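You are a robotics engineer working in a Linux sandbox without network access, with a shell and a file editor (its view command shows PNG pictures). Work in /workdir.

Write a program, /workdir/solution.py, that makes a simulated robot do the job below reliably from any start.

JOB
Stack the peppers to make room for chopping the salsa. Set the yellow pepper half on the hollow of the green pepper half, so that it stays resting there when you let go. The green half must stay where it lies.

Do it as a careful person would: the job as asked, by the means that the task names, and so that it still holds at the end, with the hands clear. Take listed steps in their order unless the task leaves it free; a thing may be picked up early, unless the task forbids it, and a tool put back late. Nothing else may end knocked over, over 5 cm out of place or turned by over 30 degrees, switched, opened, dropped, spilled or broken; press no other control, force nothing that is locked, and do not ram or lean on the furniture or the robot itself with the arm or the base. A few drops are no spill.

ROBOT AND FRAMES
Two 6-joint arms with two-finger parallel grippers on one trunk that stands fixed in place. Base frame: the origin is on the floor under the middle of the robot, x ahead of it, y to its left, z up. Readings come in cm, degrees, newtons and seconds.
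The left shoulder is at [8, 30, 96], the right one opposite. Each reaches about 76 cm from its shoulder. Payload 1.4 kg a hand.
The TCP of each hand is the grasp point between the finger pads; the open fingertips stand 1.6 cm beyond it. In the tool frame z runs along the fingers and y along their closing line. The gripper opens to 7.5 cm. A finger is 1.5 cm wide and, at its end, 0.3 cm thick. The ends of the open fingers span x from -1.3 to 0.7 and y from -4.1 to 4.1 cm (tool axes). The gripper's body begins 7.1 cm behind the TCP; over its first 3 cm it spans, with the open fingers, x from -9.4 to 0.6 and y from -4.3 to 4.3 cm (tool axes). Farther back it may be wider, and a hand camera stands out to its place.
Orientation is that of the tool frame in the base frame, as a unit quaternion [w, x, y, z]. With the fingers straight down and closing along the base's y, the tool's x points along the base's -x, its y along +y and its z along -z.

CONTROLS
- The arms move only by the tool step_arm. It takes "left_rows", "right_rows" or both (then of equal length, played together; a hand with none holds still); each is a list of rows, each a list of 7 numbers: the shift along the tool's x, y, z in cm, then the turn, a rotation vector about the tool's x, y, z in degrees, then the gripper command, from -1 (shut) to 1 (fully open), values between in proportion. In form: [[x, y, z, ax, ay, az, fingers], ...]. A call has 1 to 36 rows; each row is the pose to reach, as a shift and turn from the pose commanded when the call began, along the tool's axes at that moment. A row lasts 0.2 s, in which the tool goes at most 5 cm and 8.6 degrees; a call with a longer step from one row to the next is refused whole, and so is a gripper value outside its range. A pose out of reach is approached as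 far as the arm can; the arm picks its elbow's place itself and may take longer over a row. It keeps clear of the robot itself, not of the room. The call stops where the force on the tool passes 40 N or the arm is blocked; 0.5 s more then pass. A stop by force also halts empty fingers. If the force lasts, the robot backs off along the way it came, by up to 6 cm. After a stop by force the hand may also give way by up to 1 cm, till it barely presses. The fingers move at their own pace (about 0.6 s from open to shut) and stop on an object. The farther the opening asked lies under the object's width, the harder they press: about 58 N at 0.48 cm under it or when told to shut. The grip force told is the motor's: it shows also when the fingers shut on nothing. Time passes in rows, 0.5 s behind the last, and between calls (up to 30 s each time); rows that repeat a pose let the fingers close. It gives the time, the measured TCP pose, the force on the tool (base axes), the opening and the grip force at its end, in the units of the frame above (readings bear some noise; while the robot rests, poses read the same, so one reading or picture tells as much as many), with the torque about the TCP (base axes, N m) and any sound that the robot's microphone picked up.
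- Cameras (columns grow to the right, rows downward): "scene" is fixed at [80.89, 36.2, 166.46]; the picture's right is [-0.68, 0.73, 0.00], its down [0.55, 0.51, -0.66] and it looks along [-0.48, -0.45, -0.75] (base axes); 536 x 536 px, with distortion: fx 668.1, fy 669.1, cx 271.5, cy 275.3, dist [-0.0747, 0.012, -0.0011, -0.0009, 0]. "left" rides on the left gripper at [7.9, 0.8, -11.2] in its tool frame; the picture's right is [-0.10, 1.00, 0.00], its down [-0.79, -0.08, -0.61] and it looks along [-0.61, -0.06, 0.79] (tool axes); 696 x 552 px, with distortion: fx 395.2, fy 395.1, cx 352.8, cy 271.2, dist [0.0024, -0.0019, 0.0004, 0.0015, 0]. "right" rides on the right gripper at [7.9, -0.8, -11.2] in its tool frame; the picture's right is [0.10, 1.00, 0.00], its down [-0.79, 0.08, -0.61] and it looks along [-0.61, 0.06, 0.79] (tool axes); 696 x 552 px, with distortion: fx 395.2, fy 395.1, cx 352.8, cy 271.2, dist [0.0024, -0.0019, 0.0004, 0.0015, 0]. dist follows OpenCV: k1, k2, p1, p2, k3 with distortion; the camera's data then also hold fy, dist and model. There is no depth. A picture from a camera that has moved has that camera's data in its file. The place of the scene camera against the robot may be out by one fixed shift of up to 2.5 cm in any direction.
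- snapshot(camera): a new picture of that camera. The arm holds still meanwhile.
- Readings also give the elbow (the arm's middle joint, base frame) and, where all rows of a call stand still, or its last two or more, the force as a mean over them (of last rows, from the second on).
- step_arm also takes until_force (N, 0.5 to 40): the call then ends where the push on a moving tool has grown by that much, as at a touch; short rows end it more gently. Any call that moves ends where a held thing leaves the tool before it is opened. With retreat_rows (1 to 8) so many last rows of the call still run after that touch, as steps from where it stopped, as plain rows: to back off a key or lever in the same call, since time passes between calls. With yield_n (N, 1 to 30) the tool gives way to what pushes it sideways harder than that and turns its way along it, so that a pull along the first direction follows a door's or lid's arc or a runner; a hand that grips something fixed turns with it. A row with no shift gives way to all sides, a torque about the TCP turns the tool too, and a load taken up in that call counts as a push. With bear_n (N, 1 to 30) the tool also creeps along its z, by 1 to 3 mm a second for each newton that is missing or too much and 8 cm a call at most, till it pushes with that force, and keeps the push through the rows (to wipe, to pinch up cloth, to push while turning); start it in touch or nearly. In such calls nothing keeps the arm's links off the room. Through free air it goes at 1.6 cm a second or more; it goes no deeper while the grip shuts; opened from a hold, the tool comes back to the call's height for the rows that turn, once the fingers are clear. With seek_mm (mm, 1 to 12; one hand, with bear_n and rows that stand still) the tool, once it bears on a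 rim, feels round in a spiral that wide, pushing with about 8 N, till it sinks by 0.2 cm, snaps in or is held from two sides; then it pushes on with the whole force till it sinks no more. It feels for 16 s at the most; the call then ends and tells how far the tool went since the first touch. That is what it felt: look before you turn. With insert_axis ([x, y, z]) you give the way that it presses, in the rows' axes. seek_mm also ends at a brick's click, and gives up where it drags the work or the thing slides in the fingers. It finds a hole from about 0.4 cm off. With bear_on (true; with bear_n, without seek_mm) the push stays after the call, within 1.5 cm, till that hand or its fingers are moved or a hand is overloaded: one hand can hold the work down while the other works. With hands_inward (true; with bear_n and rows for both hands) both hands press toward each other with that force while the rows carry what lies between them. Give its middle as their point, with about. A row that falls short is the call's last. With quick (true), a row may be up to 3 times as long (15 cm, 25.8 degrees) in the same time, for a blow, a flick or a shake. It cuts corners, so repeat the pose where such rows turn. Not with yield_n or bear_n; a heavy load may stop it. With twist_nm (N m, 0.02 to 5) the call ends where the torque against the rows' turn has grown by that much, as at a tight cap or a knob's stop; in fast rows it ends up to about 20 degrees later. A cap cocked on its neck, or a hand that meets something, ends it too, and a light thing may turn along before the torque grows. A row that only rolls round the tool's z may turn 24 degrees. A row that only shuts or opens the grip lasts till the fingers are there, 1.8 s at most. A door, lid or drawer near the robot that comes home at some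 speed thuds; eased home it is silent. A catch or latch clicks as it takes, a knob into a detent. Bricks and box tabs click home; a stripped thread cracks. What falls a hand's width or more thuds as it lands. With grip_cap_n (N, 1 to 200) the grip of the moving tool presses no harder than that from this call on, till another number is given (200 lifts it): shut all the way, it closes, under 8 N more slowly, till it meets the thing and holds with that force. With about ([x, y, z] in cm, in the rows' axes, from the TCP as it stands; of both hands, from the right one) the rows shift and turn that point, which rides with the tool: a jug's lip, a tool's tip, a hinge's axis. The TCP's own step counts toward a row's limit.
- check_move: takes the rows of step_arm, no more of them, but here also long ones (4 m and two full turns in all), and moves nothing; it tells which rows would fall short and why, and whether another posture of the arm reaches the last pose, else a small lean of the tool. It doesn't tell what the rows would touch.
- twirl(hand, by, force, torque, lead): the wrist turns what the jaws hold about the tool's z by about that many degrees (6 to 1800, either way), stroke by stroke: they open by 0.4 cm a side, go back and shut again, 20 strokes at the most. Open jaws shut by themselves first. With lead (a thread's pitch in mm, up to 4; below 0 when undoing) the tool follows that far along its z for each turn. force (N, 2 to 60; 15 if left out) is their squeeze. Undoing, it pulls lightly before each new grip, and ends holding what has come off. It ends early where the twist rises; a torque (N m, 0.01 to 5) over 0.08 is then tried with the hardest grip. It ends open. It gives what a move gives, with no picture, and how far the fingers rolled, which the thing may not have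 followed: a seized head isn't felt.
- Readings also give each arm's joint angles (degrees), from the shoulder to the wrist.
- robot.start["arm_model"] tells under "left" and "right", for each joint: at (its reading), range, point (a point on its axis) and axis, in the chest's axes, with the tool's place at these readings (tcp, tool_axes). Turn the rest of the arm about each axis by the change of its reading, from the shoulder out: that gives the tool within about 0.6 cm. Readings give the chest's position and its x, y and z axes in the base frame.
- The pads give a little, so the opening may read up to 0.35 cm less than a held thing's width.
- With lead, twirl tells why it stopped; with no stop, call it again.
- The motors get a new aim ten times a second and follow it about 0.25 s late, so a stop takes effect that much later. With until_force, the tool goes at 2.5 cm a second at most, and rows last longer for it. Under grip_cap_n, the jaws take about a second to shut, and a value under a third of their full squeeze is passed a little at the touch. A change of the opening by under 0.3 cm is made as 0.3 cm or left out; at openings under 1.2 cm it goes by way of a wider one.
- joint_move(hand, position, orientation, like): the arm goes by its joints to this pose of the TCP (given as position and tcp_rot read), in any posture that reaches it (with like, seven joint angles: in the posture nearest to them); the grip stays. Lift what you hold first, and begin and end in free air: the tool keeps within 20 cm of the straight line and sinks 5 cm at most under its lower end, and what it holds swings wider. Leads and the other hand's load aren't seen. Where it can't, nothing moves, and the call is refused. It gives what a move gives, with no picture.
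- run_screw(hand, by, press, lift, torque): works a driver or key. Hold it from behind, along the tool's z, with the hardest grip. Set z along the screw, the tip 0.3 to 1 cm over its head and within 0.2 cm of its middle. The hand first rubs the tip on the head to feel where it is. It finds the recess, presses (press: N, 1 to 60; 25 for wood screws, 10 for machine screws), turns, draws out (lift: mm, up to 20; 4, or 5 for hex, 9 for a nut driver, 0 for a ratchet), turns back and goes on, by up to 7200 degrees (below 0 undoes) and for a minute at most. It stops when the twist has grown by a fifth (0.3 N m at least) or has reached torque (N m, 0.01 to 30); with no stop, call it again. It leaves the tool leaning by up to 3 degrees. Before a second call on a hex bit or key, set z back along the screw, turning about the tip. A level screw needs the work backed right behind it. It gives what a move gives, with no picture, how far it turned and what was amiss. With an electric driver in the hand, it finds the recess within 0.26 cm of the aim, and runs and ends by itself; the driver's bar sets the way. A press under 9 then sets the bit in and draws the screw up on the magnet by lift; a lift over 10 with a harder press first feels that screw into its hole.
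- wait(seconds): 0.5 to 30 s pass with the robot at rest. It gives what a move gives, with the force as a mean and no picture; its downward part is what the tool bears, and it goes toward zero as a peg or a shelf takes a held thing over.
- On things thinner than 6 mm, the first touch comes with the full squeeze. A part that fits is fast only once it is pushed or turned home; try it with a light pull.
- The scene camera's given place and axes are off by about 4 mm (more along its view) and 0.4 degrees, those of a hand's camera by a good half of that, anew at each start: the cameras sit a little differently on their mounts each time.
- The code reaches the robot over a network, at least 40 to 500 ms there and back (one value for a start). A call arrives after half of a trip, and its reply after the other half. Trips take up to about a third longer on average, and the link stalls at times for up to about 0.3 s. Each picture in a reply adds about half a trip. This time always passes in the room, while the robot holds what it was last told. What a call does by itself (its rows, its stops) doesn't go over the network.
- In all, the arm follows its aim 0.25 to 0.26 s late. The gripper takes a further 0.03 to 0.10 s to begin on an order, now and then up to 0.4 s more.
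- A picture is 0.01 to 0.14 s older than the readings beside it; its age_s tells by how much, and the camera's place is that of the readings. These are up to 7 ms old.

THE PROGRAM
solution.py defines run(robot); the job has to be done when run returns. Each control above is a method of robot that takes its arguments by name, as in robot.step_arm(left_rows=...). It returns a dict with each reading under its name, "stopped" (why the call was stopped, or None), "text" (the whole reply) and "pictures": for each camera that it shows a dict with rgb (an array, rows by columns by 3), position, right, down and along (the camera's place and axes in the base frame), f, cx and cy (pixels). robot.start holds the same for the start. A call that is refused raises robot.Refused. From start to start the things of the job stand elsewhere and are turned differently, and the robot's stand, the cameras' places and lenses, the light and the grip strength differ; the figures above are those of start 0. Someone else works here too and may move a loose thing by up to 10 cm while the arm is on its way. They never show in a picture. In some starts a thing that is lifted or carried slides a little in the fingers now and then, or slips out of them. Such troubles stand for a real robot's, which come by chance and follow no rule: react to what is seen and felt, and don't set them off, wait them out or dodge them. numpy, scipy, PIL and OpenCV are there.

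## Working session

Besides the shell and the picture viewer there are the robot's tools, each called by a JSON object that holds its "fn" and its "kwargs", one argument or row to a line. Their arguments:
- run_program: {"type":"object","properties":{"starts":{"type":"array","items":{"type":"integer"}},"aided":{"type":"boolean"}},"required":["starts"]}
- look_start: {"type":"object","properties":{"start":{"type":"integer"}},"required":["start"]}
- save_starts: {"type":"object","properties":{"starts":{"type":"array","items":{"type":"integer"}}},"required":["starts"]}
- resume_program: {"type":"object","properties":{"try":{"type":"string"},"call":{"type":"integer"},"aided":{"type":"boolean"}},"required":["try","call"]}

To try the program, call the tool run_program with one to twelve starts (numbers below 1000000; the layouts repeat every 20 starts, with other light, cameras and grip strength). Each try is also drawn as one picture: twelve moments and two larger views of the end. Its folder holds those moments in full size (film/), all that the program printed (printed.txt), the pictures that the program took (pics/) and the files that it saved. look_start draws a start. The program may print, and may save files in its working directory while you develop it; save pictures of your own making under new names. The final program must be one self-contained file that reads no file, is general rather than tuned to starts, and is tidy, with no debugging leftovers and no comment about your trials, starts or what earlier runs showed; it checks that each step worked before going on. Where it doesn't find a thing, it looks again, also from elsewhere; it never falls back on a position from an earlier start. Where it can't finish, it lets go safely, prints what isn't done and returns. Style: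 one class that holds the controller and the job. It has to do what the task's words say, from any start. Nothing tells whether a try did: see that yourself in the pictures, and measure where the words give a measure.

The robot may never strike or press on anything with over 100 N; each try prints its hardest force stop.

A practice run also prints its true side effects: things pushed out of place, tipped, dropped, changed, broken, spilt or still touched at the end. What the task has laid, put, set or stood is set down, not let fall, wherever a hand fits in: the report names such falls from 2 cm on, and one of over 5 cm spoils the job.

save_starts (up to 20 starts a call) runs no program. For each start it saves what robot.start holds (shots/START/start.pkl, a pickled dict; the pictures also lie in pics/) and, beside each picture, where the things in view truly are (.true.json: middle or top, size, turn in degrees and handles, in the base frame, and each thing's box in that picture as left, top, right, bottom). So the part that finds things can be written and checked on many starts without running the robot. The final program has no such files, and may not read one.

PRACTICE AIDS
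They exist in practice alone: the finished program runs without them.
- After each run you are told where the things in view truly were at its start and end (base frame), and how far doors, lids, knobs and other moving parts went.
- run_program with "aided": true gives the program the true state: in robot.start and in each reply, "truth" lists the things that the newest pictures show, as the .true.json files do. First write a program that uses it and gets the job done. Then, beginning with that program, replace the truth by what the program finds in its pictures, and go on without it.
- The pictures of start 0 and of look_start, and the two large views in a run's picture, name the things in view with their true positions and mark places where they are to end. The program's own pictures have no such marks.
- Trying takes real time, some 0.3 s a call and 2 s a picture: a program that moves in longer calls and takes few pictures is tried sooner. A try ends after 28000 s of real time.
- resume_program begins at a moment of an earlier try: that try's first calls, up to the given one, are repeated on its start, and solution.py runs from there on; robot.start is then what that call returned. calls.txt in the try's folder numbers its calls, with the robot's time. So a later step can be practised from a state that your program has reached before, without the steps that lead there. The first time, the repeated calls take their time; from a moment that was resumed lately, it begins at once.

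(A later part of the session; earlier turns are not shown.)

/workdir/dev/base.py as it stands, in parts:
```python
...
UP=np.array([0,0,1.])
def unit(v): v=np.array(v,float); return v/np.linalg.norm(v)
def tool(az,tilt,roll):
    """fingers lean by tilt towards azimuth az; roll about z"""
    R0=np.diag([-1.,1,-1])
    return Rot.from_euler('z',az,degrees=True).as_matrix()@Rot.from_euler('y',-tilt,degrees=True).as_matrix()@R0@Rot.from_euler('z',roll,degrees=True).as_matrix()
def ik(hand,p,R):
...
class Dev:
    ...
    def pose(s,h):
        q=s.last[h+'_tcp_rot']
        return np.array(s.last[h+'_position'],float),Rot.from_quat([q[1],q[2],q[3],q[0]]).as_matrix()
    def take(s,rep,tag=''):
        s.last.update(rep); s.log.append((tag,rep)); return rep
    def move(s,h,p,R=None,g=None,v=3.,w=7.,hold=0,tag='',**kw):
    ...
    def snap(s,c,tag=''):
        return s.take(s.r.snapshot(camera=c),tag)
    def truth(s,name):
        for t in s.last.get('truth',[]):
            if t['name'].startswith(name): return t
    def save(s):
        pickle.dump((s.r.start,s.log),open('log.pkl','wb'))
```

```bash
cd /workdir; ls -R runs/002_start0 | head -60; cut -c1-330 runs/002_start0/printed.txt | head -70; cat runs/002_start0/calls.txt | cut -c1-200
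```

```text
runs/002_start0:
calls.txt
film
film.png
log.pkl
pics
printed.txt
solution.py

runs/002_start0/film:
00_0s.png
01_6s.png
02_6s.png
03_14s.png
04_22s.png
05_22s.png
06_28s.png
07_28s.png
08_33s.png
09_37s.png
10_37s.png
11_38s.png

runs/002_start0/pics:
000_left.json
000_left.png
000_right.json
000_right.png
000_scene.json
000_scene.png
002_left.json
002_left.png
005_left.json
005_left.png
007_left.json
007_left.png
010_left.json
010_left.png
012_left.json
012_left.png
016_right.json
016_right.png
018_right.json
018_right.png
021_right.json
021_right.png
024_right.json
024_right.png
026_right.json
026_right.png
027_scene.json
027_scene.png
[{'name': 'yellow pepper half', 'centre': [50.3, 12.1, 91.5], 'size': [6.7, 7.3, 3.1], 'yaw': -176.0, 'tilt': 0, 'foot_top_z': [90.0, 93.1]}, {'name': 'green pepper half', 'centre': [52.2, -13.9, 91.8], 'size': [8.9, 7.0, 3.6], 'yaw': -53.0, 'tilt': 0, 'foot_top_z': [90.0, 93.6]}, {'name': 'kitchen scale', 'centre': [54.0, -72.0
(array([-22.  ,  23.13,  63.96,  67.91,   0.  ,  -0.  ]), np.float64(46.75646000948961))
look left t 2.4 to [ 45.6   14.   103.88] err [-0.31  0.36  0.29] [-0.15  0.21  0.46] F [1.5, 0.0, 1.0] gap 7.5 0.2 q [21.6, 22.5, 0.0, 64.2, 68.5, 89.8, 0.1] None []
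time_s: 2.4
left_position: [45.29, 14.36, 104.17]
left_tcp_rot: [0.211, 0.182, 0.959, -0.042]
left_ft_force: [1.5, 0.0, 1.0]
left_moment: [0.05, 0.08, 0.07]
left_finger_gap: 7.5
left_gripper_force: 0.2
left_joint angles: [21.6, 22.5, 0.0, 64.2, 68.5, 89.8, 0.1]
left_elbow: [17.2, 25.5, 120.39]
right_position: [23.71, -46.35, 103.48]
right_tcp_rot: [0.001, 0.001, 1.0, -0.006]
right_ft_force: [-0.2, -0.2, -0.1]
right_moment: [-0.01, -0.05, 0.0]
right_finger_gap: 7.5
right_gripper_force: 0.1
right_joint angles: [-36.2, 1.3, 0.0, 90.8, 87.4, 90.5, -36.1]
right_elbow: [8.09, -31.5, 122.39]
left joints allow a turn about the tool's z of: [120.0, -120.0]
chest position: [-0.0, 0.0, 95.99]
chest axes: [[1.0, 0.0, 0.0], [0.0, 1.0, 0.0], [0.0, 0.0, 1.0]]
dict_keys(['stopped', 'text', 'time_s', 'left_position', 'left_tcp_rot', 'left_ft_force', 'left_moment', 'left_finger_gap', 'left_gripper_force', 'left_joint angles', 'left_elbow', 'right_position', 'right_tcp_rot', 'right_ft_force', 'right_moment', 'right_finger_gap', 'right_gripper_force', 'right_joint angles', 'right_elbow', 
taken
dict_keys(['stopped', 'text', 'taken', 'truth', 'pictures'])
(array([-26.43,  22.58,  74.42,  58.07,   1.87,  40.99]), np.float64(44.56777196100962))
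look left t 5.6 to [ 47.17  13.37 100.25] err [ 0.07  0.13 -0.32] [0.18 0.59 0.19] F [7.9, -3.1, 2.8] gap 7.5 0.0 q [26.2, 23.1, 0.0, 74.2, 58.4, 91.8, -40.9] None []
(array([-28.72,  16.05,  86.2 ,  52.9 ,   2.83,  83.91]), np.float64(41.65843757231735))
look left t 8.5 to [ 47.17  13.37 100.25] err [ 0.    0.01 -0.47] [0.13 0.88 0.37] F [6.8, -2.9, 2.6] gap 7.5 0.1 q [28.6, 16.9, 0.0, 85.8, 53.4, 92.7, -83.5] None []
(array([-17.57,  22.58,  74.42,  58.07,  -1.87, -40.99]), np.float64(44.56777196100962))
look left t 14.1 to [ 47.17  13.37 100.25] err [ 0.03 -0.04 -0.5 ] [ 0.58  0.72 -0.41] F [3.4, -1.6, 1.2] gap 7.5 0.1 q [17.7, 23.5, 0.0, 74.0, 58.4, 88.3, 40.7] None []
(array([-15.29,  16.05,  86.2 ,  52.9 ,  -2.83, -83.91]), np.float64(41.65843757231734))
look left t 17.1 to [ 47.17  13.37 100.25] err [-0.08 -0.06 -0.44] [ 0.53  0.41 -0.38] F [-0.8, 0.7, -1.4] gap 7.5 0.0 q [15.5, 16.5, 0.0, 86.2, 53.0, 87.4, 83.6] None []
{'stopped': None, 'text': 'left hand would fall short: row 2 (row 2: the arm is stretched; short by 17.9 cm and 0.0 degrees; no clear posture reaches the last pose from here)', 'left hand would fall short': 'row 2 (row 2: the arm is stretched; short by 17.9 cm and 0.0 degrees; no clear posture reaches the last pose from here)', 
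(array([19.21, 28.63, 63.66, 62.71,  0.  ,  0.  ]), np.float64(46.81428951314578))
look right t 21.9 to [ 49.01 -15.01 100.55] err [-0.27 -0.14  0.25] [-0.03 -0.09  0.12] F [-9.6, -4.7, -4.0] gap 7.5 0.1 q [19.1, 27.8, 0.0, 64.3, 62.8, 90.0, -0.1] None []
(array([14.91, 25.57, 69.45, 60.04,  1.82, 41.1 ]), np.float64(45.65542641829689))
look right t 24.8 to [ 49.01 -15.01 100.55] err [ 0.08  0.13 -0.38] [-0.49  0.45  0.55] F [9.1, 2.4, 3.0] gap 7.5 0.1 q [15.2, 26.6, 0.0, 68.6, 60.6, 88.5, 40.8] None []
(array([12.69, 18.69, 82.05, 54.4 ,  2.75, 84.09]), np.float64(42.73553647781939))
look right t 27.8 to [ 49.01 -15.01 100.55] err [ 0.03  0.06 -0.38] [-0.32  0.5   0.26] F [6.0, 2.3, 2.0] gap 7.5 0.0 q [12.8, 19.4, 0.0, 81.7, 54.7, 87.3, 83.8] None []
(array([ 23.52,  25.57,  69.45,  60.04,  -1.82, -41.1 ]), np.float64(45.65542641829688))
look right t 33.4 to [ 49.01 -15.01 100.55] err [ 0.07 -0.16 -0.43] [ 0.02  0.83 -0.31] F [6.8, 2.7, 3.1] gap 7.5 0.0 q [23.1, 26.3, 0.0, 69.1, 60.4, 91.4, -41.0] None []
(array([ 25.73,  18.69,  82.05,  54.4 ,  -2.75, -84.09]), np.float64(42.73553647781939))
look right t 36.3 to [ 49.01 -15.01 100.55] err [ 0.15 -0.13 -0.34] [ 0.21  0.69 -0.37] F [6.5, 3.1, 3.0] gap 7.5 0.0 q [25.4, 19.4, 0.0, 81.6, 54.7, 92.4, -83.9] None []
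1 2.4 s step_arm
2 2.9 s snapshot
3 5.6 s step_arm
4 6.0 s snapshot
5 8.5 s step_arm
6 8.9 s snapshot
7 14.1 s step_arm
8 14.5 s snapshot
9 17.1 s step_arm
10 17.5 s snapshot
11 18.1 s check_move
12 21.9 s step_arm
13 22.3 s snapshot
14 24.8 s step_arm
15 25.3 s snapshot
16 27.8 s step_arm
17 28.2 s snapshot
18 33.4 s step_arm
19 33.8 s snapshot
20 36.3 s step_arm
21 36.7 s snapshot
22 37.2 s snapshot
```

View /workdir/runs/002_start0/film.png

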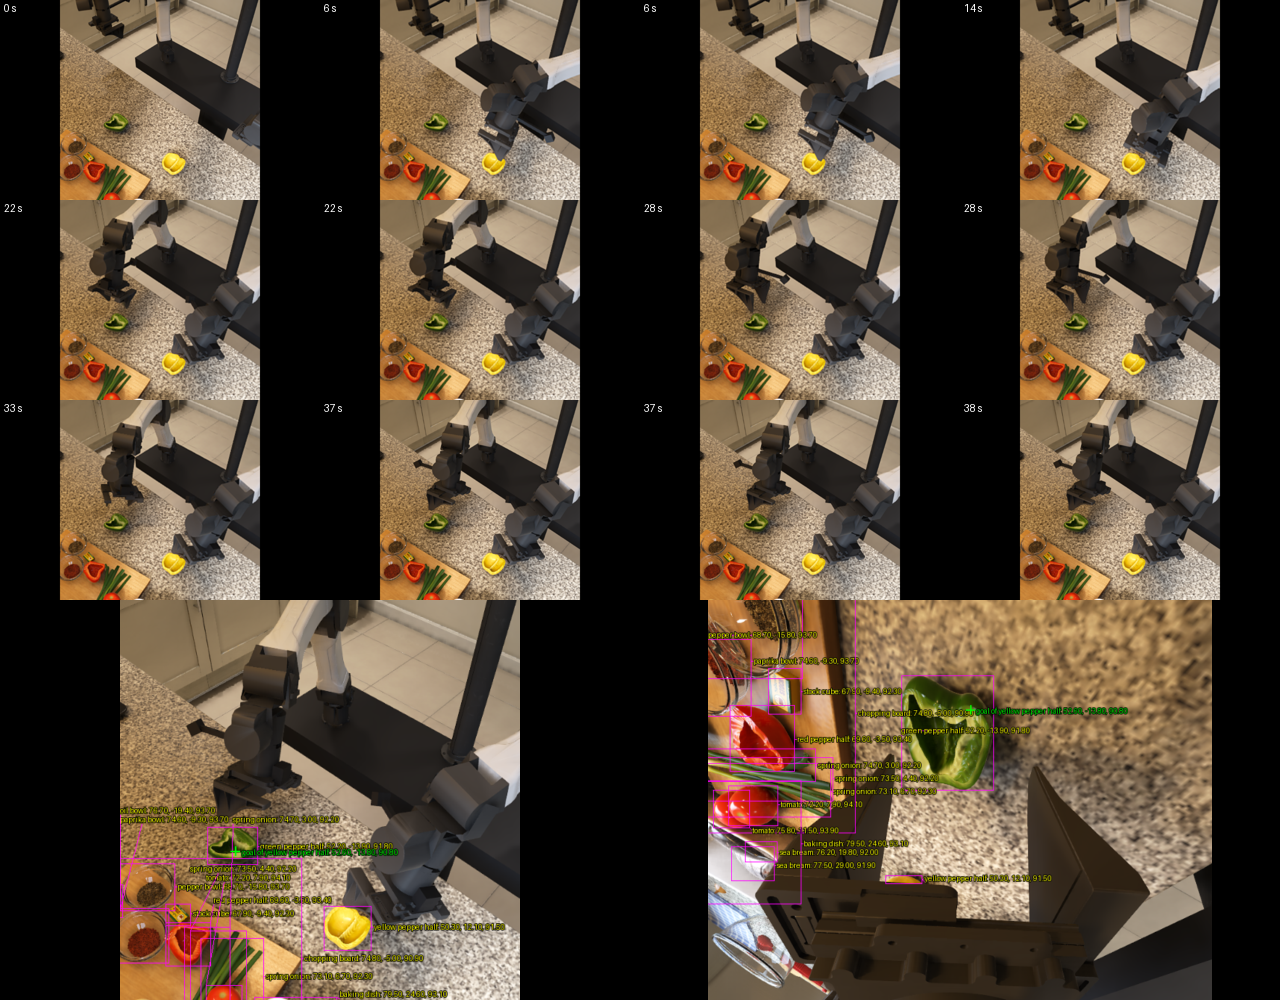

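```bash
cd /workdir; cat > dev/sheet.py <<'E'
import sys, glob, numpy as np, cv2, os
# usage: sheet.py out cols width files...
out,cols,w=sys.argv[1],int(sys.argv[2]),int(sys.argv[3])
ims=[]
for f in sys.argv[4:]:
    im=cv2.imread(f); h=int(w*552/696)
    k=min(w/im.shape[1],h/im.shape[0]); im=cv2.resize(im,None,fx=k,fy=k,interpolation=cv2.INTER_AREA)
    c=np.zeros((h,w,3),np.uint8); c[:im.shape[0],:im.shape[1]]=im[:h,:w]
    p=f.split('/'); cv2.putText(c,(p[1][:16]+' ' if len(p)>2 else '')+p[-1][:-4],(4,16),0,.5,(0,0,255),2); ims.append(c)
while len(ims)%cols: ims.append(np.zeros_like(ims[0]))
cv2.imwrite(out,np.vstack([np.hstack(ims[i:i+cols]) for i in range(0,len(ims),cols)]))
E
python3 dev/sheet.py dev/s.png 3 560 runs/002_start0/pics/00[257]_left.png runs/002_start0/pics/01[02]_left.png runs/002_start0/pics/01[68]_right.png runs/002_start0/pics/02[14]_right.png
```

```text
(no output)
```

View /workdir/dev/s.png

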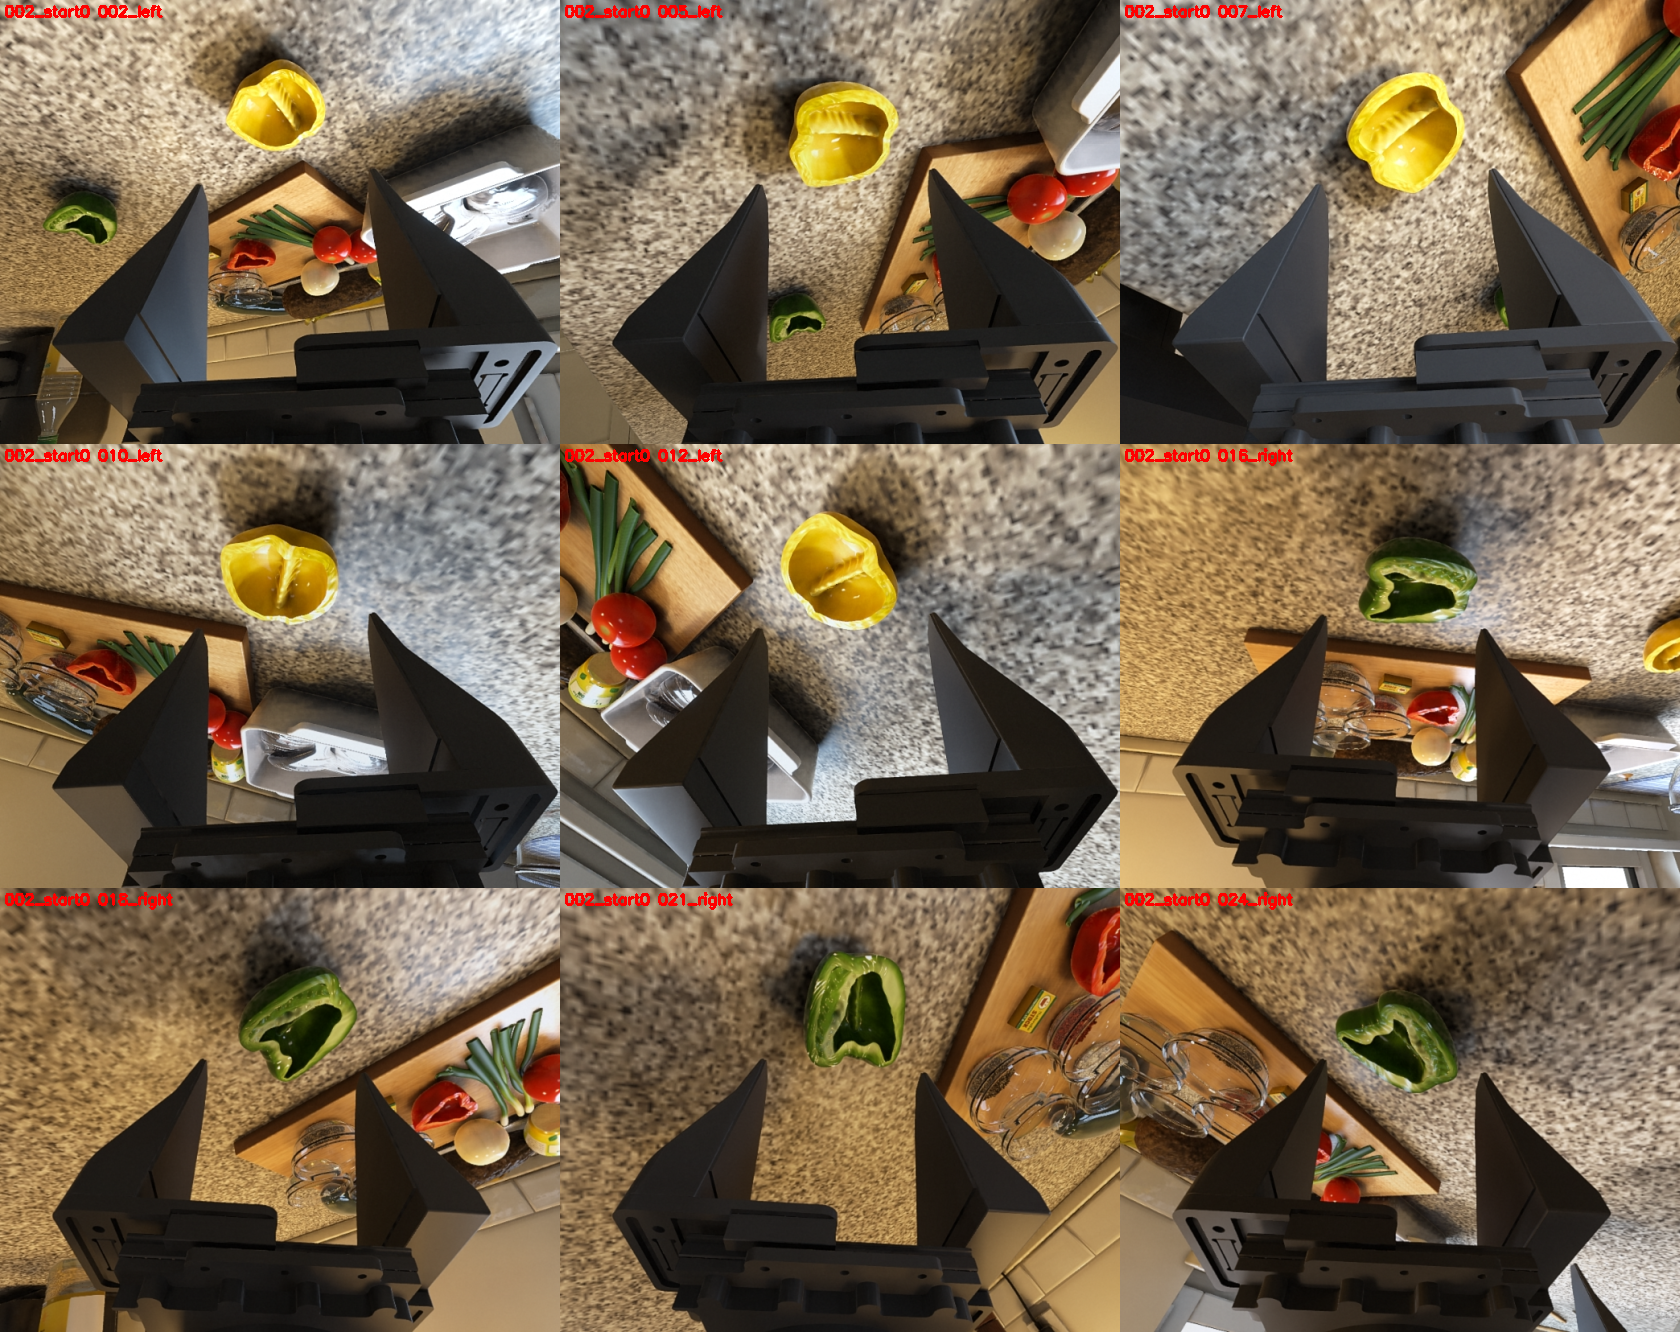

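```bash
cd /workdir; cat > dev/reg.py <<'E'
import pickle, numpy as np, cv2, time, sys
from scipy.spatial.transform import Rotation as Rot
np.set_printoptions(precision=2,suppress=True)
def K(p): return np.array([[p['f'],0,p['cx']],[0,p['fy'],p['cy']],[0,0,1.]])
def axes(p):
    u,_,v=np.linalg.svd(np.array([p['right'],p['down'],p['along']])); return u@v
def proj(p,X,R=None,t=None):
    R=axes(p) if R is None else R; t=p['position'] if t is None else t
    c=(X-t)@R.T; z=np.maximum(c[...,2],1e-3); x=c[...,0]/z; y=c[...,1]/z
    k1,k2,p1,p2,k3=p['dist']; r=np.minimum(x*x+y*y,3); f=1+k1*r+k2*r*r
    return np.stack([p['f']*(x*f+2*p1*x*y+p2*(r+2*x*x))+p['cx'],p['fy']*(y*f+p1*(r+2*y*y)+2*p2*x*y)+p['cy']],-1)
def rect(p,c,half=20,res=0.06,z=90):
    g=np.arange(-half,half,res); X=np.stack(np.broadcast_arrays(c[0]+g[None,:],c[1]+g[:,None],z),-1)
    uv=proj(p,X).astype(np.float32)
    return cv2.remap(p['rgb'],uv[...,0],uv[...,1],cv2.INTER_CUBIC),X,uv
def norm(im):
    g=np.log(cv2.cvtColor(im,cv2.COLOR_RGB2GRAY).astype(np.float32)+10)
    g=cv2.GaussianBlur(g,(0,0),1.5)-cv2.GaussianBlur(g,(0,0),10)
    s=np.sqrt(cv2.GaussianBlur(g*g,(0,0),20))+.02
    return np.clip(128+50*g/s,0,255).astype(np.uint8)
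if __name__=='__main__':
    start,log=pickle.load(open(sys.argv[1]+'/log.pkl','rb'))
    sc=start['pictures']['scene']; sift=cv2.SIFT_create()
    for tag,rep in log:
        for cam,p in rep.get('pictures',{}).items():
            if cam=='scene': continue
            c=[50,12] if cam=='left' else [52,-14]
            t0=time.time()
            a,X,_=rect(sc,c); b,_,uv=rect(p,c)
            a=norm(a); b=norm(b)
            ka,da=sift.detectAndCompute(a,None); kb,db=sift.detectAndCompute(b,None)
            m=[x[0] for x in cv2.BFMatcher().knnMatch(db,da,k=2) if x[0].distance<.8*x[1].distance]
            pa=np.float32([ka[x.trainIdx].pt for x in m]); pb=np.float32([kb[x.queryIdx].pt for x in m])
            obj=np.c_[c[0]-20+pa[:,0]*.06,c[1]-20+pa[:,1]*.06,np.full(len(pa),90.)]
            img=proj(p,np.c_[c[0]-20+pb[:,0]*.06,c[1]-20+pb[:,1]*.06,np.full(len(pa),90.)])
            H,inl=cv2.findHomography(pb,pa,cv2.RANSAC,2.5); inl=inl.ravel()>0
            R0=axes(p); ok,rv,tv=cv2.solvePnP(obj[inl],img[inl],K(p),p['dist'],cv2.Rodrigues(R0)[0],(-R0@p['position']).reshape(3,1),True)
            R=cv2.Rodrigues(rv)[0]; t=-R.T@tv.ravel()
            e=Rot.from_matrix(R.T@R0).as_rotvec(degrees=True)
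            print(cam,len(m),inl.sum(),'dpos',t-p['position'],'drot base',e,'cam',R0@e,round(time.time()-t0,2))
            cv2.imwrite('dev/r.png',np.hstack([a,b]))
E
python3 dev/reg.py runs/002_start0
```

```text
left 890 860 dpos [-0.03  0.68  0.08] drot base [ 2.18  0.56 -1.78] cam [ 1.42 -0.85  2.35] 0.61
left 920 886 dpos [0.09 0.37 0.04] drot base [ 2.17  0.41 -1.75] cam [ 1.51 -1.69  1.68] 0.44
left 1051 1009 dpos [ 0.01  0.09 -0.07] drot base [ 2.09  0.27 -1.77] cam [ 0.86 -2.34  1.19] 0.39
left 714 687 dpos [-0.33  0.59 -0.32] drot base [ 2.2   0.77 -2.11] cam [ 0.74 -0.41  3.03] 0.38
left 490 462 dpos [-0.51  0.35 -0.66] drot base [ 2.17  0.8  -2.05] cam [-0.55 -0.3   3.03] 0.39
right 1052 1030 dpos [-1.52  0.25  0.84] drot base [-0.41  2.82 -3.62] cam [ 2.9  -2.75  2.3 ] 0.44
right 763 739 dpos [-0.93  0.99  0.8 ] drot base [-0.53  2.92 -3.41] cam [ 1.67 -4.07  0.99] 0.45
right 931 902 dpos [-0.06  1.    0.53] drot base [-0.6   2.89 -3.48] cam [-0.78 -4.43  0.77] 0.46
right 891 864 dpos [-1.54 -0.49  0.56] drot base [-0.5   2.7  -3.66] cam [ 2.6  -1.07  3.61] 0.4
right 977 939 dpos [-1.02 -1.12  0.28] drot base [-0.48  2.63 -3.6 ] cam [0.88 0.05 4.39] 0.4
```

```bash
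cd /workdir; cat > dev/e2.py <<'E'
def ok(hand,p,R):
    q,dd=ik(hand,p,R)
    return q is not None and dd<50 and abs(q[3])<84 and abs(q[4])<60 and abs(q[5])<112 and q[2]<150
def run(robot):
    d=Dev(robot)
    T={n:np.array(d.truth(n)['centre']) for n in ('yellow','green')}
    for hand in ('left','right'):
        home=d.cmd[hand]
        for n,c in T.items():
            az0=np.degrees(np.arctan2(c[1]-(30 if hand=='left' else -30),c[0]-6))
            cand=[]
            for da in range(-180,180,20):
                for tilt in (5,15,25,35,45):
                    for r in range(-110,111,20):
                        R=tool(az0+da,tilt,r-da if False else r)
                        p=c-R@[0.5,0,9]
                        cam=p+R@[7.9,0,-11.2]
                        if ok(hand,p,R) and cam[2]>99 and ok(hand,p+[0,0,3],R):
                            cand.append((unit(cam-c),p,R,ik(hand,p,R)[0]))
            ch=[max(cand,key=lambda x:x[0][2])]
            while len(ch)<12:
                ch.append(min(cand,key=lambda x:max(x[0]@y[0] for y in ch)))
            ch.sort(key=lambda x:x[3][5])
            for v,p,R,q in ch:
                p0,R0=d.cmd[hand]
                rv=Rot.from_matrix(R0.T@R).as_rotvec()
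                d.move(hand,(p0+p)/2+[0,0,3],R0@Rot.from_rotvec(rv/2).as_matrix(),tag='via')
                d.move(hand,p,R,tag=n); d.snap(hand,n)
        p0,R0=d.cmd[hand]
        d.move(hand,p0+[-5,0,6],tool(0,20,0)); d.move(hand,*home)
    d.save()
E
cat dev/base.py dev/e2.py > solution.py
```

```text
(no output)
```

{"fn": "run_program", "kwargs": {
  "starts": [8],
  "aided": true
}}

```text
start 8: the program ran to its end; ended at 196 s after 148 calls; force stops 0; side effects: none; picture: runs/003_start8/film.png
truly, at the start (base frame, cm): yellow pepper half middle [42.6, 5.7, 91.5], turned -174.0 degrees; green pepper half middle [44.0, -7.8, 91.8], turned 171.0 degrees; kitchen scale middle [54.0, -72.0, 90.9], turned -86.0 degrees
truly, at the end (base frame, cm): yellow pepper half middle [42.6, 5.7, 91.5], turned -174.0 degrees; green pepper half middle [44.0, -7.8, 91.8], turned 171.0 degrees; chopping board middle [74.8, -5.0, 90.9], turned -78.0 degrees
truly, parts that move: kitchen scale tare button slides from 0 (shut) to 2 (open) mm: -0 at the start, -0 to -0 on the way, -0 at the end
1.9, 85.3] None []
via right t 173.7 to [ 40.35  -9.6  102.27] err [ 1.17 -0.41 -3.65] [  46.89   94.36 -125.63] F [5.7, -2.6, 0.1] gap 7.5 0.1 q [7.1, 15.9, 0.0, 108.1, 43.9, 39.1, 113.8] None []
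green right t 174.9 to [ 40.22 -12.48  98.51] err [1.17 3.07 0.29] [  42.7   108.82 -102.  ] F [1.2, -0.9, -1.0] gap 7.5 0.1 q [8.7, 14.5, 0.0, 108.1, 43.9, 41.7, 117.5] None []
via right t 177.0 to [ 39.54 -11.7  101.51] err [ 2.56 -0.6  -2.82] [  43.09  107.18 -102.46] F [-6.9, 1.4, -1.0] gap 7.5 0.1 q [3.7, 22.0, 0.0, 97.1, 62.8, 40.7, 109.2] None []
green right t 178.4 to [ 38.85 -10.91  98.51] err [4.5  1.19 0.31] [  43.31  106.94 -101.75] F [-6.5, -0.6, -1.1] gap 7.5 0.0 q [7.2, 30.3, 0.0, 85.3, 72.6, 39.0, 113.0] None []
via right t 180.7 to [ 38.83  -7.6  101.4 ] err [ 5.79 -3.02 -4.18] [  49.91   95.25 -114.66] F [-6.1, 1.1, -1.4] gap 7.5 0.1 q [4.4, 44.5, 0.0, 73.1, 85.6, 32.7, 89.5] None []
green right t 181.9 to [38.81 -4.3  98.28] err [ 5.79 -6.28 -1.32] [  58.01   69.57 -140.1 ] F [-5.9, 2.0, -0.6] gap 7.5 0.0 q [4.4, 44.9, 0.0, 73.0, 85.6, 32.5, 89.1] None []
via right t 184.7 to [ 38.71  -4.66 101.38] err [ 4.83 -6.96 -3.78] [  67.95   73.86 -117.78] F [8.1, -0.9, -0.2] gap 7.5 0.1 q [3.3, 37.4, 0.0, 82.1, 86.2, 32.1, 117.4] None []
green right t 185.9 to [38.61 -5.02 98.47] err [ 4.93 -6.62 -0.9 ] [ 81.81  73.31 -59.81] F [3.3, 0.1, -1.5] gap 7.5 0.1 q [3.3, 37.4, 0.0, 82.1, 86.2, 32.1, 117.5] None []
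via right t 188.2 to [ 40.21  -6.86 102.48] err [ 2.73 -8.57 -4.44] [ 87.14  70.51 -56.38] F [4.9, -0.7, 7.2] gap 7.47 0.0 q [-4.0, 33.2, 0.0, 100.1, 79.4, 14.6, 116.4] None []
green right t 189.3 to [ 41.8   -8.71 100.49] err [ 1.03 -7.04 -2.19] [ 74.43  62.98 -46.89] F [0.4, 1.7, 10.3] gap 7.44 0.0 q [-4.5, 32.9, 0.0, 102.4, 78.9, 11.3, 115.8] None []
via right t 191.2 to [ 40.4   -8.96 102.83] err [ 2.41 -6.83 -4.5 ] [ 78.22  70.74 -40.09] F [5.5, -0.9, 7.3] gap 7.44 0.0 q [-4.5, 32.3, 0.0, 103.0, 77.6, 11.3, 116.8] None []
green right t 192.4 to [39.01 -9.21 99.17] err [ 3.75 -6.57 -0.86] [ 81.26  78.97 -32.62] F [3.0, 0.7, 7.6] gap 7.47 0.0 q [-4.5, 32.3, 0.0, 103.0, 77.8, 11.4, 116.7] None []
 right t 194.7 to [ 34.01  -9.21 105.17] err [ 8.08 -6.95 -6.59] [  49.93  110.35 -112.95] F [-14.3, 15.5, 16.3] gap 7.25 0.1 q [-5.4, 35.4, 0.0, 101.1, 87.2, 11.5, 101.5] None []
 right t 196.3 to [ 23.76 -46.38 103.51] err [15.55 30.51 -2.38] [  30.49   96.74 -111.77] F [2.2, -1.7, -1.6] gap 7.5 0.1 q [-5.3, 27.1, 0.0, 107.9, 87.4, 11.3, 100.6] None []
```

```bash
cd /workdir; cut -c1-215 runs/003_start8/printed.txt | awk 'NR<=100' | grep -v "^via" | cut -c1-200 | head -52
```

```text
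yellow left t 4.2 to [39.43  4.41 99.84] err [-0.15  0.14  0.19] [-0.26  0.3  -0.27] F [-4.5, 5.5, -4.1] gap 7.5 0.1 q [40.5, 22.5, 0.0, 73.1, 74.0, 112.4, 94.7] None []
yellow left t 8.1 to [37.17  3.1  98.21] err [ 0.13  0.07 -0.35] [-0.09  0.67  0.7 ] F [3.0, -5.5, 2.1] gap 7.5 0.1 q [52.2, 21.2, 0.0, 83.8, 64.8, 133.4, 85.1] None []
yellow left t 12.3 to [37.57  9.64 97.86] err [ 0.05 -0.1  -0.17] [ 0.71  0.33 -0.08] F [4.0, -2.7, 1.6] gap 7.5 0.0 q [23.2, -10.6, 0.0, 130.5, 16.3, 82.9, 82.2] None []
yellow left t 16.4 to [ 41.5    7.99 100.15] err [-0.06 -0.05  0.07] [-0.37 -0.49  0.1 ] F [-5.5, 2.3, -3.0] gap 7.5 0.0 q [22.9, 20.8, 0.0, 77.6, 68.1, 82.3, 80.4] None []
yellow left t 21.1 to [36.61  5.11 98.21] err [ 0.07 -0.05 -0.14] [-0.22  0.82  0.53] F [3.0, -4.5, 2.0] gap 7.5 0.1 q [48.6, 6.3, 0.0, 103.7, 41.1, 125.0, 56.2] None []
yellow left t 25.5 to [42.02  9.33 99.73] err [ 0.03 -0.05  0.15] [ 0.27 -0.46  0.29] F [-9.3, 1.2, -4.5] gap 7.5 0.1 q [20.3, 26.4, 0.0, 70.4, 67.3, 70.7, 19.7] None []
yellow left t 29.9 to [36.73  7.03 98.21] err [ 0.19  0.03 -0.14] [-0.19  0.63  0.15] F [4.6, -4.0, 2.6] gap 7.5 0.1 q [43.9, -1.2, 0.0, 113.6, 27.4, 110.7, 13.0] None []
yellow left t 33.5 to [37.54  8.96 98.21] err [ 0.01 -0.03 -0.25] [0.46 0.45 0.03] F [4.5, -3.3, 1.8] gap 7.5 0.0 q [35.4, -5.8, 0.0, 118.9, 22.5, 91.4, -8.9] None []
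yellow left t 37.7 to [43.46 11.9  97.98] err [-0.03 -0.06  0.16] [ 0.25 -0.42  0.43] F [-2.8, -0.4, -0.8] gap 7.5 0.2 q [10.5, 33.5, 0.0, 69.5, 69.5, 45.8, -9.8] None []
yellow left t 43.6 to [42.73 11.76 98.17] err [ 0.04 -0.02 -0.17] [-0.11  0.8   0.6 ] F [6.5, 0.0, 1.6] gap 7.5 0.0 q [14.4, 17.4, 0.0, 89.7, 62.5, 45.8, -104.0] None []
yellow left t 47.6 to [ 40.81   7.28 100.19] err [0.02 0.08 0.03] [-0.19  0.18  0.23] F [4.2, -2.3, 2.8] gap 7.5 0.1 q [37.0, 15.6, 0.0, 83.5, 66.6, 85.5, -105.8] None []
yellow left t 51.0 to [39.13  9.56 98.87] err [ 0.03 -0.28 -0.05] [0.32 0.4  0.14] F [3.6, -2.8, 2.8] gap 7.5 0.0 q [33.3, -4.9, 0.0, 116.7, 35.3, 78.7, -106.8] None []
green left t 54.7 to [ 40.4   -7.02 100.03] err [-1.32 15.17 -0.54] [-63.56  37.87 126.25] F [-5.1, 4.2, -3.5] gap 7.5 0.0 q [34.3, -4.0, 0.0, 114.6, 38.1, 78.8, -117.4] None []
green left t 58.1 to [38.44 -4.67 98.16] err [0.98 9.32 2.39] [-63.11  37.58 125.75] F [-4.2, 6.1, -4.0] gap 7.5 0.0 q [46.4, 16.6, 0.0, 83.8, 65.5, 98.7, -103.9] None []
green left t 61.4 to [38.09 -9.14 98.47] err [ 1.38 15.35  2.58] [-79.78   6.12 141.7 ] F [2.6, -3.8, 1.3] gap 7.5 0.0 q [40.8, 12.1, 0.0, 87.3, 65.6, 89.9, -117.3] None []
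green left t 65.7 to [42.74 -4.02 99.88] err [-8.42  7.   -2.09] [-79.05   7.22 141.69] F [-0.8, 2.0, 1.1] gap 7.5 0.1 q [67.4, 18.9, 0.0, 105.8, 45.2, 141.9, -79.8] None []
green left t 69.7 to [37.94 -7.54 98.47] err [-3.85 11.22  1.34] [  99.32    0.72 -102.07] F [0.3, -0.8, -0.7] gap 7.5 0.0 q [63.3, 4.1, 0.0, 113.4, 44.0, 127.8, -117.8] None []
green left t 73.2 to [39.53 -6.01 99.42] err [-5.69  7.52 -0.09] [  97.98    0.71 -102.15] F [-1.2, 6.6, -1.7] gap 7.5 0.0 q [67.5, 21.0, 0.0, 94.8, 67.7, 136.5, -114.5] None []
green left t 76.6 to [41.52 -2.32 98.51] err [-8.01  2.11  1.01] [ 101.46  -23.02 -108.2 ] F [-0.3, -0.2, 0.1] gap 7.5 0.0 q [69.0, 34.6, 0.0, 75.2, 87.7, 135.3, -100.9] None []
green left t 80.3 to [39.11 -6.08 99.17] err [-7.71  6.58 -0.24] [ 82.19  -2.21 -56.71] F [0.0, -4.0, 0.9] gap 7.5 0.0 q [72.0, 25.2, 0.0, 91.1, 78.4, 138.5, -117.2] None []
green left t 83.6 to [40.21 -6.56 99.88] err [-9.86  5.41 -0.51] [ 70.64  -8.6  -49.05] F [-0.2, -0.2, 0.3] gap 7.5 0.0 q [74.4, 30.4, 0.0, 83.3, 87.6, 139.0, -117.6] None []
green left t 86.7 to [40.92 -2.35 98.28] err [-10.58   1.17   1.02] [ 95.17 -28.03 -44.44] F [-0.4, 4.5, -1.1] gap 7.5 0.0 q [74.4, 30.5, 0.0, 82.9, 87.7, 138.5, -117.7] None []
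green left t 90.0 to [45.31 -1.88 98.47] err [-14.89   0.69   0.82] [ 82.25 -56.9  -59.02] F [-0.6, 4.0, -0.9] gap 7.5 0.0 q [74.3, 30.6, 0.0, 82.9, 87.7, 138.6, -117.6] None []
green left t 93.0 to [41.93 -4.57 99.96] err [-12.09   3.64  -1.57] [ 70.86 -29.97 -35.01] F [-0.1, -3.8, -0.1] gap 7.5 0.1 q [75.4, 30.3, 0.0, 86.6, 86.0, 140.3, -117.7] None []
 left t 97.7 to [ 36.93  -4.57 105.96] err [-11.97   3.22  -6.44] [ 92.53  -7.85 -84.66] F [0.2, 4.4, -0.5] gap 7.5 0.0 q [83.9, 39.3, 0.0, 80.2, 87.3, 154.9, -14.9] None []
 left t 98.9 to [ 30.57  30.05 103.35] err [ -5.27 -31.81  -3.25] [ 77.21 -20.09 -99.93] F [-0.8, 4.2, -0.7] gap 7.5 0.0 q [83.6, 39.3, 0.0, 78.5, 87.4, 155.2, -16.1] None []
yellow right t 105.9 to [ 40.49   4.29 100.15] err [-0.76 -2.58  0.68] [ 0.64  0.55 -7.61] F [-2.5, -5.1, -2.8] gap 7.5 0.1 q [49.5, 28.4, 0.0, 65.0, 71.7, 92.5, -97.3] None []
yellow right t 109.5 to [38.48  2.33 98.77] err [-0.1  -0.82  2.53] [ 4.73 -1.43 -7.  ] F [3.8, 3.2, 4.9] gap 7.47 0.0 q [52.5, 5.9, 0.0, 104.9, 30.6, 97.6, -96.6] None []
yellow right t 113.4 to [41.87  2.24 99.79] err [-1.1  -2.45  0.64] [ 0.93 -0.15 -6.94] F [-4.4, -3.1, -2.3] gap 7.5 0.2 q [40.4, 23.0, 0.0, 73.5, 62.4, 74.8, -84.1] None []
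yellow right t 117.3 to [44.   -0.15 98.21] err [-1.42 -2.81  0.87] [ 0.41 -0.36 -6.84] F [-4.3, -1.3, -1.0] gap 7.5 0.0 q [26.3, 26.1, 0.0, 75.1, 60.5, 47.7, -74.2] None []
yellow right t 121.7 to [37.28  5.77 98.77] err [ 0.71 -3.52  1.71] [ 9.19  8.95 -4.31] F [-0.6, -1.8, 0.6] gap 7.5 0.0 q [55.7, 25.3, 0.0, 73.4, 58.6, 106.7, -54.7] None []
yellow right t 126.0 to [40.29  1.48 99.12] err [ 0.18 -3.44  0.12] [ 7.95  8.88 -4.37] F [6.2, 2.8, 2.7] gap 7.5 0.0 q [33.9, 15.6, 0.0, 88.9, 43.7, 65.6, -45.2] None []
yellow right t 129.9 to [38.23  1.56 98.21] err [ 0.23 -3.37  0.51] [ 8.37  8.97 -4.36] F [5.9, 4.5, 2.0] gap 7.5 0.1 q [37.2, 5.3, 0.0, 106.4, 24.0, 79.4, -3.3] None []
yellow right t 133.7 to [39.33  2.16 99.12] err [ 0.13 -3.49  0.72] [ 8.72  8.23 -4.2 ] F [-6.6, -3.7, -3.4] gap 7.5 0.0 q [32.5, 14.6, 0.0, 90.3, 41.0, 75.9, 30.6] None []
yellow right t 137.2 to [37.18  2.98 98.17] err [ 1.57 -4.14  3.1 ] [ 9.55  6.11 -4.05] F [8.1, -4.2, 7.1] gap 7.5 0.0 q [38.7, 3.4, 0.0, 104.2, 28.5, 94.9, 51.1] None []
yellow right t 141.2 to [39.56  3.91 99.79] err [ 0.35 -3.72  1.15] [ 9.03  8.11 -4.25] F [-8.3, -6.0, -5.5] gap 7.5 0.0 q [34.7, 22.8, 0.0, 74.2, 59.8, 85.2, 68.2] None []
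yellow right t 145.2 to [36.79  7.25 98.21] err [ 1.04 -3.98  3.32] [12.38 11.15 -3.37] F [0.4, -1.6, 0.5] gap 7.5 0.0 q [50.5, 28.0, 0.0, 63.3, 70.1, 115.9, 78.7] None []
yellow right t 149.5 to [ 40.68   4.29 100.19] err [ 1.13 -4.32  0.87] [11.17 11.86 -3.22] F [-1.0, 0.3, -0.9] gap 7.5 0.0 q [30.2, 32.1, 0.0, 60.7, 76.2, 77.1, 102.3] None []
green right t 153.3 to [ 43.77 -11.21 100.14] err [-1.5   9.01  1.13] [ -1.6  -52.24 140.95] F [-2.4, -0.7, -2.3] gap 7.5 0.0 q [27.4, 31.2, 0.0, 61.6, 80.7, 75.3, 117.5] None []
green right t 156.3 to [ 43.94 -13.82  98.51] err [-1.59 11.57  3.66] [ -1.69 -86.33 146.74] F [-4.4, -2.0, -3.0] gap 7.5 0.1 q [27.3, 31.9, 0.0, 58.3, 83.3, 75.3, 117.5] None []
green right t 159.7 to [ 38.25 -10.58  98.16] err [6.22 7.27 3.14] [-42.89 -49.22 138.01] F [2.8, 1.9, -0.1] gap 7.5 0.2 q [21.4, 39.1, 0.0, 52.1, 84.9, 65.4, 101.7] None []
green right t 163.8 to [ 41.46  -7.78 100.45] err [-2.47  2.92 -0.73] [-38.88 -46.77 139.11] F [6.7, 0.3, 1.6] gap 7.5 0.0 q [24.9, -0.3, 0.0, 117.3, 28.2, 71.8, 115.9] None []
green right t 166.9 to [ 41.89 -13.43  98.51] err [-2.97  8.49  1.36] [  46.32   94.34 -125.2 ] F [-1.2, -2.0, -2.0] gap 7.5 0.1 q [25.3, -0.3, 0.0, 115.9, 31.0, 73.1, 117.4] None []
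green right t 171.2 to [ 40.48  -6.72 100.03] err [ 2.88 -1.9  -3.43] [  47.8    93.21 -124.84] F [-7.6, 2.6, 1.7] gap 7.5 0.0 q [6.4, 36.5, 0.0, 93.4, 52.8, 21.9, 85.3] None []
green right t 174.9 to [ 40.22 -12.48  98.51] err [1.17 3.07 0.29] [  42.7   108.82 -102.  ] F [1.2, -0.9, -1.0] gap 7.5 0.1 q [8.7, 14.5, 0.0, 108.1, 43.9, 41.7, 117.5] None []
green right t 178.4 to [ 38.85 -10.91  98.51] err [4.5  1.19 0.31] [  43.31  106.94 -101.75] F [-6.5, -0.6, -1.1] gap 7.5 0.0 q [7.2, 30.3, 0.0, 85.3, 72.6, 39.0, 113.0] None []
green right t 181.9 to [38.81 -4.3  98.28] err [ 5.79 -6.28 -1.32] [  58.01   69.57 -140.1 ] F [-5.9, 2.0, -0.6] gap 7.5 0.0 q [4.4, 44.9, 0.0, 73.0, 85.6, 32.5, 89.1] None []
green right t 185.9 to [38.61 -5.02 98.47] err [ 4.93 -6.62 -0.9 ] [ 81.81  73.31 -59.81] F [3.3, 0.1, -1.5] gap 7.5 0.1 q [3.3, 37.4, 0.0, 82.1, 86.2, 32.1, 117.5] None []
green right t 189.3 to [ 41.8   -8.71 100.49] err [ 1.03 -7.04 -2.19] [ 74.43  62.98 -46.89] F [0.4, 1.7, 10.3] gap 7.44 0.0 q [-4.5, 32.9, 0.0, 102.4, 78.9, 11.3, 115.8] None []
green right t 192.4 to [39.01 -9.21 99.17] err [ 3.75 -6.57 -0.86] [ 81.26  78.97 -32.62] F [3.0, 0.7, 7.6] gap 7.47 0.0 q [-4.5, 32.3, 0.0, 103.0, 77.8, 11.4, 116.7] None []
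 right t 194.7 to [ 34.01  -9.21 105.17] err [ 8.08 -6.95 -6.59] [  49.93  110.35 -112.95] F [-14.3, 15.5, 16.3] gap 7.25 0.1 q [-5.4, 35.4, 0.0, 101.1, 87.2, 11.5, 101.5] None []
 right t 196.3 to [ 23.76 -46.38 103.51] err [15.55 30.51 -2.38] [  30.49   96.74 -111.77] F [2.2, -1.7, -1.6] gap 7.5 0.1 q [-5.3, 27.1, 0.0, 107.9, 87.4, 11.3, 100.6] None []
```

```bash
cd /workdir; python3 -c "
import pickle
s,log=pickle.load(open('runs/003_start8/log.pkl','rb'))
seen=set()
for i,(t,r) in enumerate(log):
    for k in r:
        if k not in s and k not in ('taken',) and 'allow' not in k and (k not in seen or i<60):
            seen.add(k); print(i,t,k,':',str(r[k])[:300])
" | head -30
```

```text
36 via left hand out of reach, approached as far as the arm can : row 3 (row 3: joint 6 at its end (1 is at the shoulder); short by 0.7 cm and 8.0 degrees)
37 green left hand out of reach, approached as far as the arm can : row 1 (row 1: joint 6 at its end (1 is at the shoulder); short by 0.7 cm and 6.0 degrees)
42 via left hand out of reach, approached as far as the arm can : row 2 (row 2: joint 6 at its end (1 is at the shoulder); short by 0.5 cm and 2.0 degrees)
43 green left hand out of reach, approached as far as the arm can : row 1 (row 1: joint 6 at its end (1 is at the shoulder); short by 1.2 cm and 7.0 degrees)
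48 via left hand out of reach, approached as far as the arm can : row 6 (row 6: joint 6 at its end (1 is at the shoulder); short by 0.7 cm and 8.0 degrees)
49 green left hand out of reach, approached as far as the arm can : row 1 (row 1: joint 6 at its end (1 is at the shoulder); short by 0.8 cm and 7.0 degrees)
54 via left hand out of reach, approached as far as the arm can : row 3 (row 3: joint 4 at its end (1 is at the shoulder); short by 1.2 cm and 5.0 degrees)
55 green left hand out of reach, approached as far as the arm can : row 1 (row 1: joint 4 at its end (1 is at the shoulder); short by 1.1 cm and 4.0 degrees)
57 via left hand out of reach, approached as far as the arm can : row 4 (row 4: joint 6 at its end (1 is at the shoulder); short by 0.6 cm and 7.0 degrees)
58 green left hand out of reach, approached as far as the arm can : row 1 (row 1: joint 6 at its end (1 is at the shoulder); short by 0.6 cm and 6.0 degrees)
75 yellow right hand out of reach, approached as far as the arm can : row 12 (row 12: the arm would meet the other arm; short by 2.6 cm and 7.0 degrees)
```

```bash
cd /workdir; cat >> dev/base.py <<'E'
def fk(hand,q):
    s=np.array([6,30. if hand=='left' else -30.,96]); q=np.radians(q)
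    e=np.array([np.cos(q[0]),np.sin(q[0]),0]); n=np.cross(UP,e)
    dirv=lambda a: np.sin(a)*e+np.cos(a)*UP
    a=dirv(q[1]+q[2]+q[3]); z=np.cos(q[4])*a+np.sin(q[4])*n
    x0=np.cross(n,a); x=np.cos(q[5])*x0+np.sin(q[5])*np.cross(z,x0)
    p=s+2*e+26.4*dirv(q[1])+25.23*dirv(q[1]+q[2]-np.radians(13.76))+7.39*a+16.64*z+4.4*x
    return p,np.c_[x,np.cross(z,x),z]
def play(s,h,poses,tag='',**kw):
    while poses:
        p0,R0=s.cmd[h]; part,poses=poses[:24],poses[24:]
        rows=[[*map(float,R0.T@(p-p0)),*map(float,Rot.from_matrix(R0.T@R).as_rotvec(degrees=True)),float(s.g[h])] for p,R in part]
        rep=s.take(s.r.step_arm(**{h+'_rows':rows},**kw),tag); p,R=part[-1]
        s.cmd[h]=(p,R); pm,Rm=s.pose(h)
        print(tag,h,'t',rep['time_s'],'err',pm-p,Rot.from_matrix(Rm@R.T).as_rotvec(degrees=True),rep['stopped'])
        if 'out of reach' in rep['text'] or rep['stopped']:
            s.cmd[h]=(pm,Rm); print('SHORT',[v for k,v in rep.items() if 'out of reach' in k]); return False
    return True
def swing(s,h,p,R,lift=0,tag=''):
    p0,R0=s.cmd[h]; q0=ik(h,p0,R0)[0]; q1=ik(h,p,R)[0]
    for n in range(2,200):
        ps=[]
        for u in np.linspace(0,1,n+1):
            pp,RR=fk(h,q0+(q1-q0)*u); pp[2]=max(pp[2],p0[2]+(p[2]-p0[2])*u+lift*np.sin(np.pi*u)); ps.append((pp,RR))
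        if all(np.linalg.norm(a[0]-b[0])<3.5 and Rot.from_matrix(a[1].T@b[1]).magnitude()<np.radians(6.5) for a,b in zip(ps,ps[1:])): break
    return play(s,h,ps[1:],tag)
Dev.play=play; Dev.swing=swing
E
python3 - <<'E'
import re
s=open('/workdir/dev/e2.py').read()
s=s.replace("""                p0,R0=d.cmd[hand]
                rv=Rot.from_matrix(R0.T@R).as_rotvec()
                d.move(hand,(p0+p)/2+[0,0,3],R0@Rot.from_rotvec(rv/2).as_matrix(),tag='via')
                d.move(hand,p,R,tag=n); d.snap(hand,n)""","""                d.swing(hand,p,R,lift=1,tag=n); d.snap(hand,n)""")
s=s.replace("d.move(hand,p0+[-5,0,6],tool(0,20,0)); d.move(hand,*home)","d.swing(hand,home[0]+[0,0,1],tool(0,10,0),lift=3)")
s=s.replace("for n in ('yellow','green')}","for n in ('green',)}").replace("len(ch)<12","len(ch)<14")
open('/workdir/dev/e2.py','w').write(s)
E
cd /workdir; python3 -c "
exec(open('dev/base.py').read())
R=tool(-20,30,70);p=np.array([50,10,95.]);q=ik('left',p,R)[0];print(q,fk('left',q),R)"
cat dev/base.py dev/e2.py > solution.py
```

```text
[-30.83  25.24  86.01  39.2    5.39  60.59] (array([50., 10., 95.]), array([[ 0.04,  0.88,  0.47],
       [ 0.98,  0.04, -0.17],
       [-0.17,  0.47, -0.87]])) [[ 0.04  0.88  0.47]
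 [ 0.98  0.04 -0.17]
 [-0.17  0.47 -0.87]]
```

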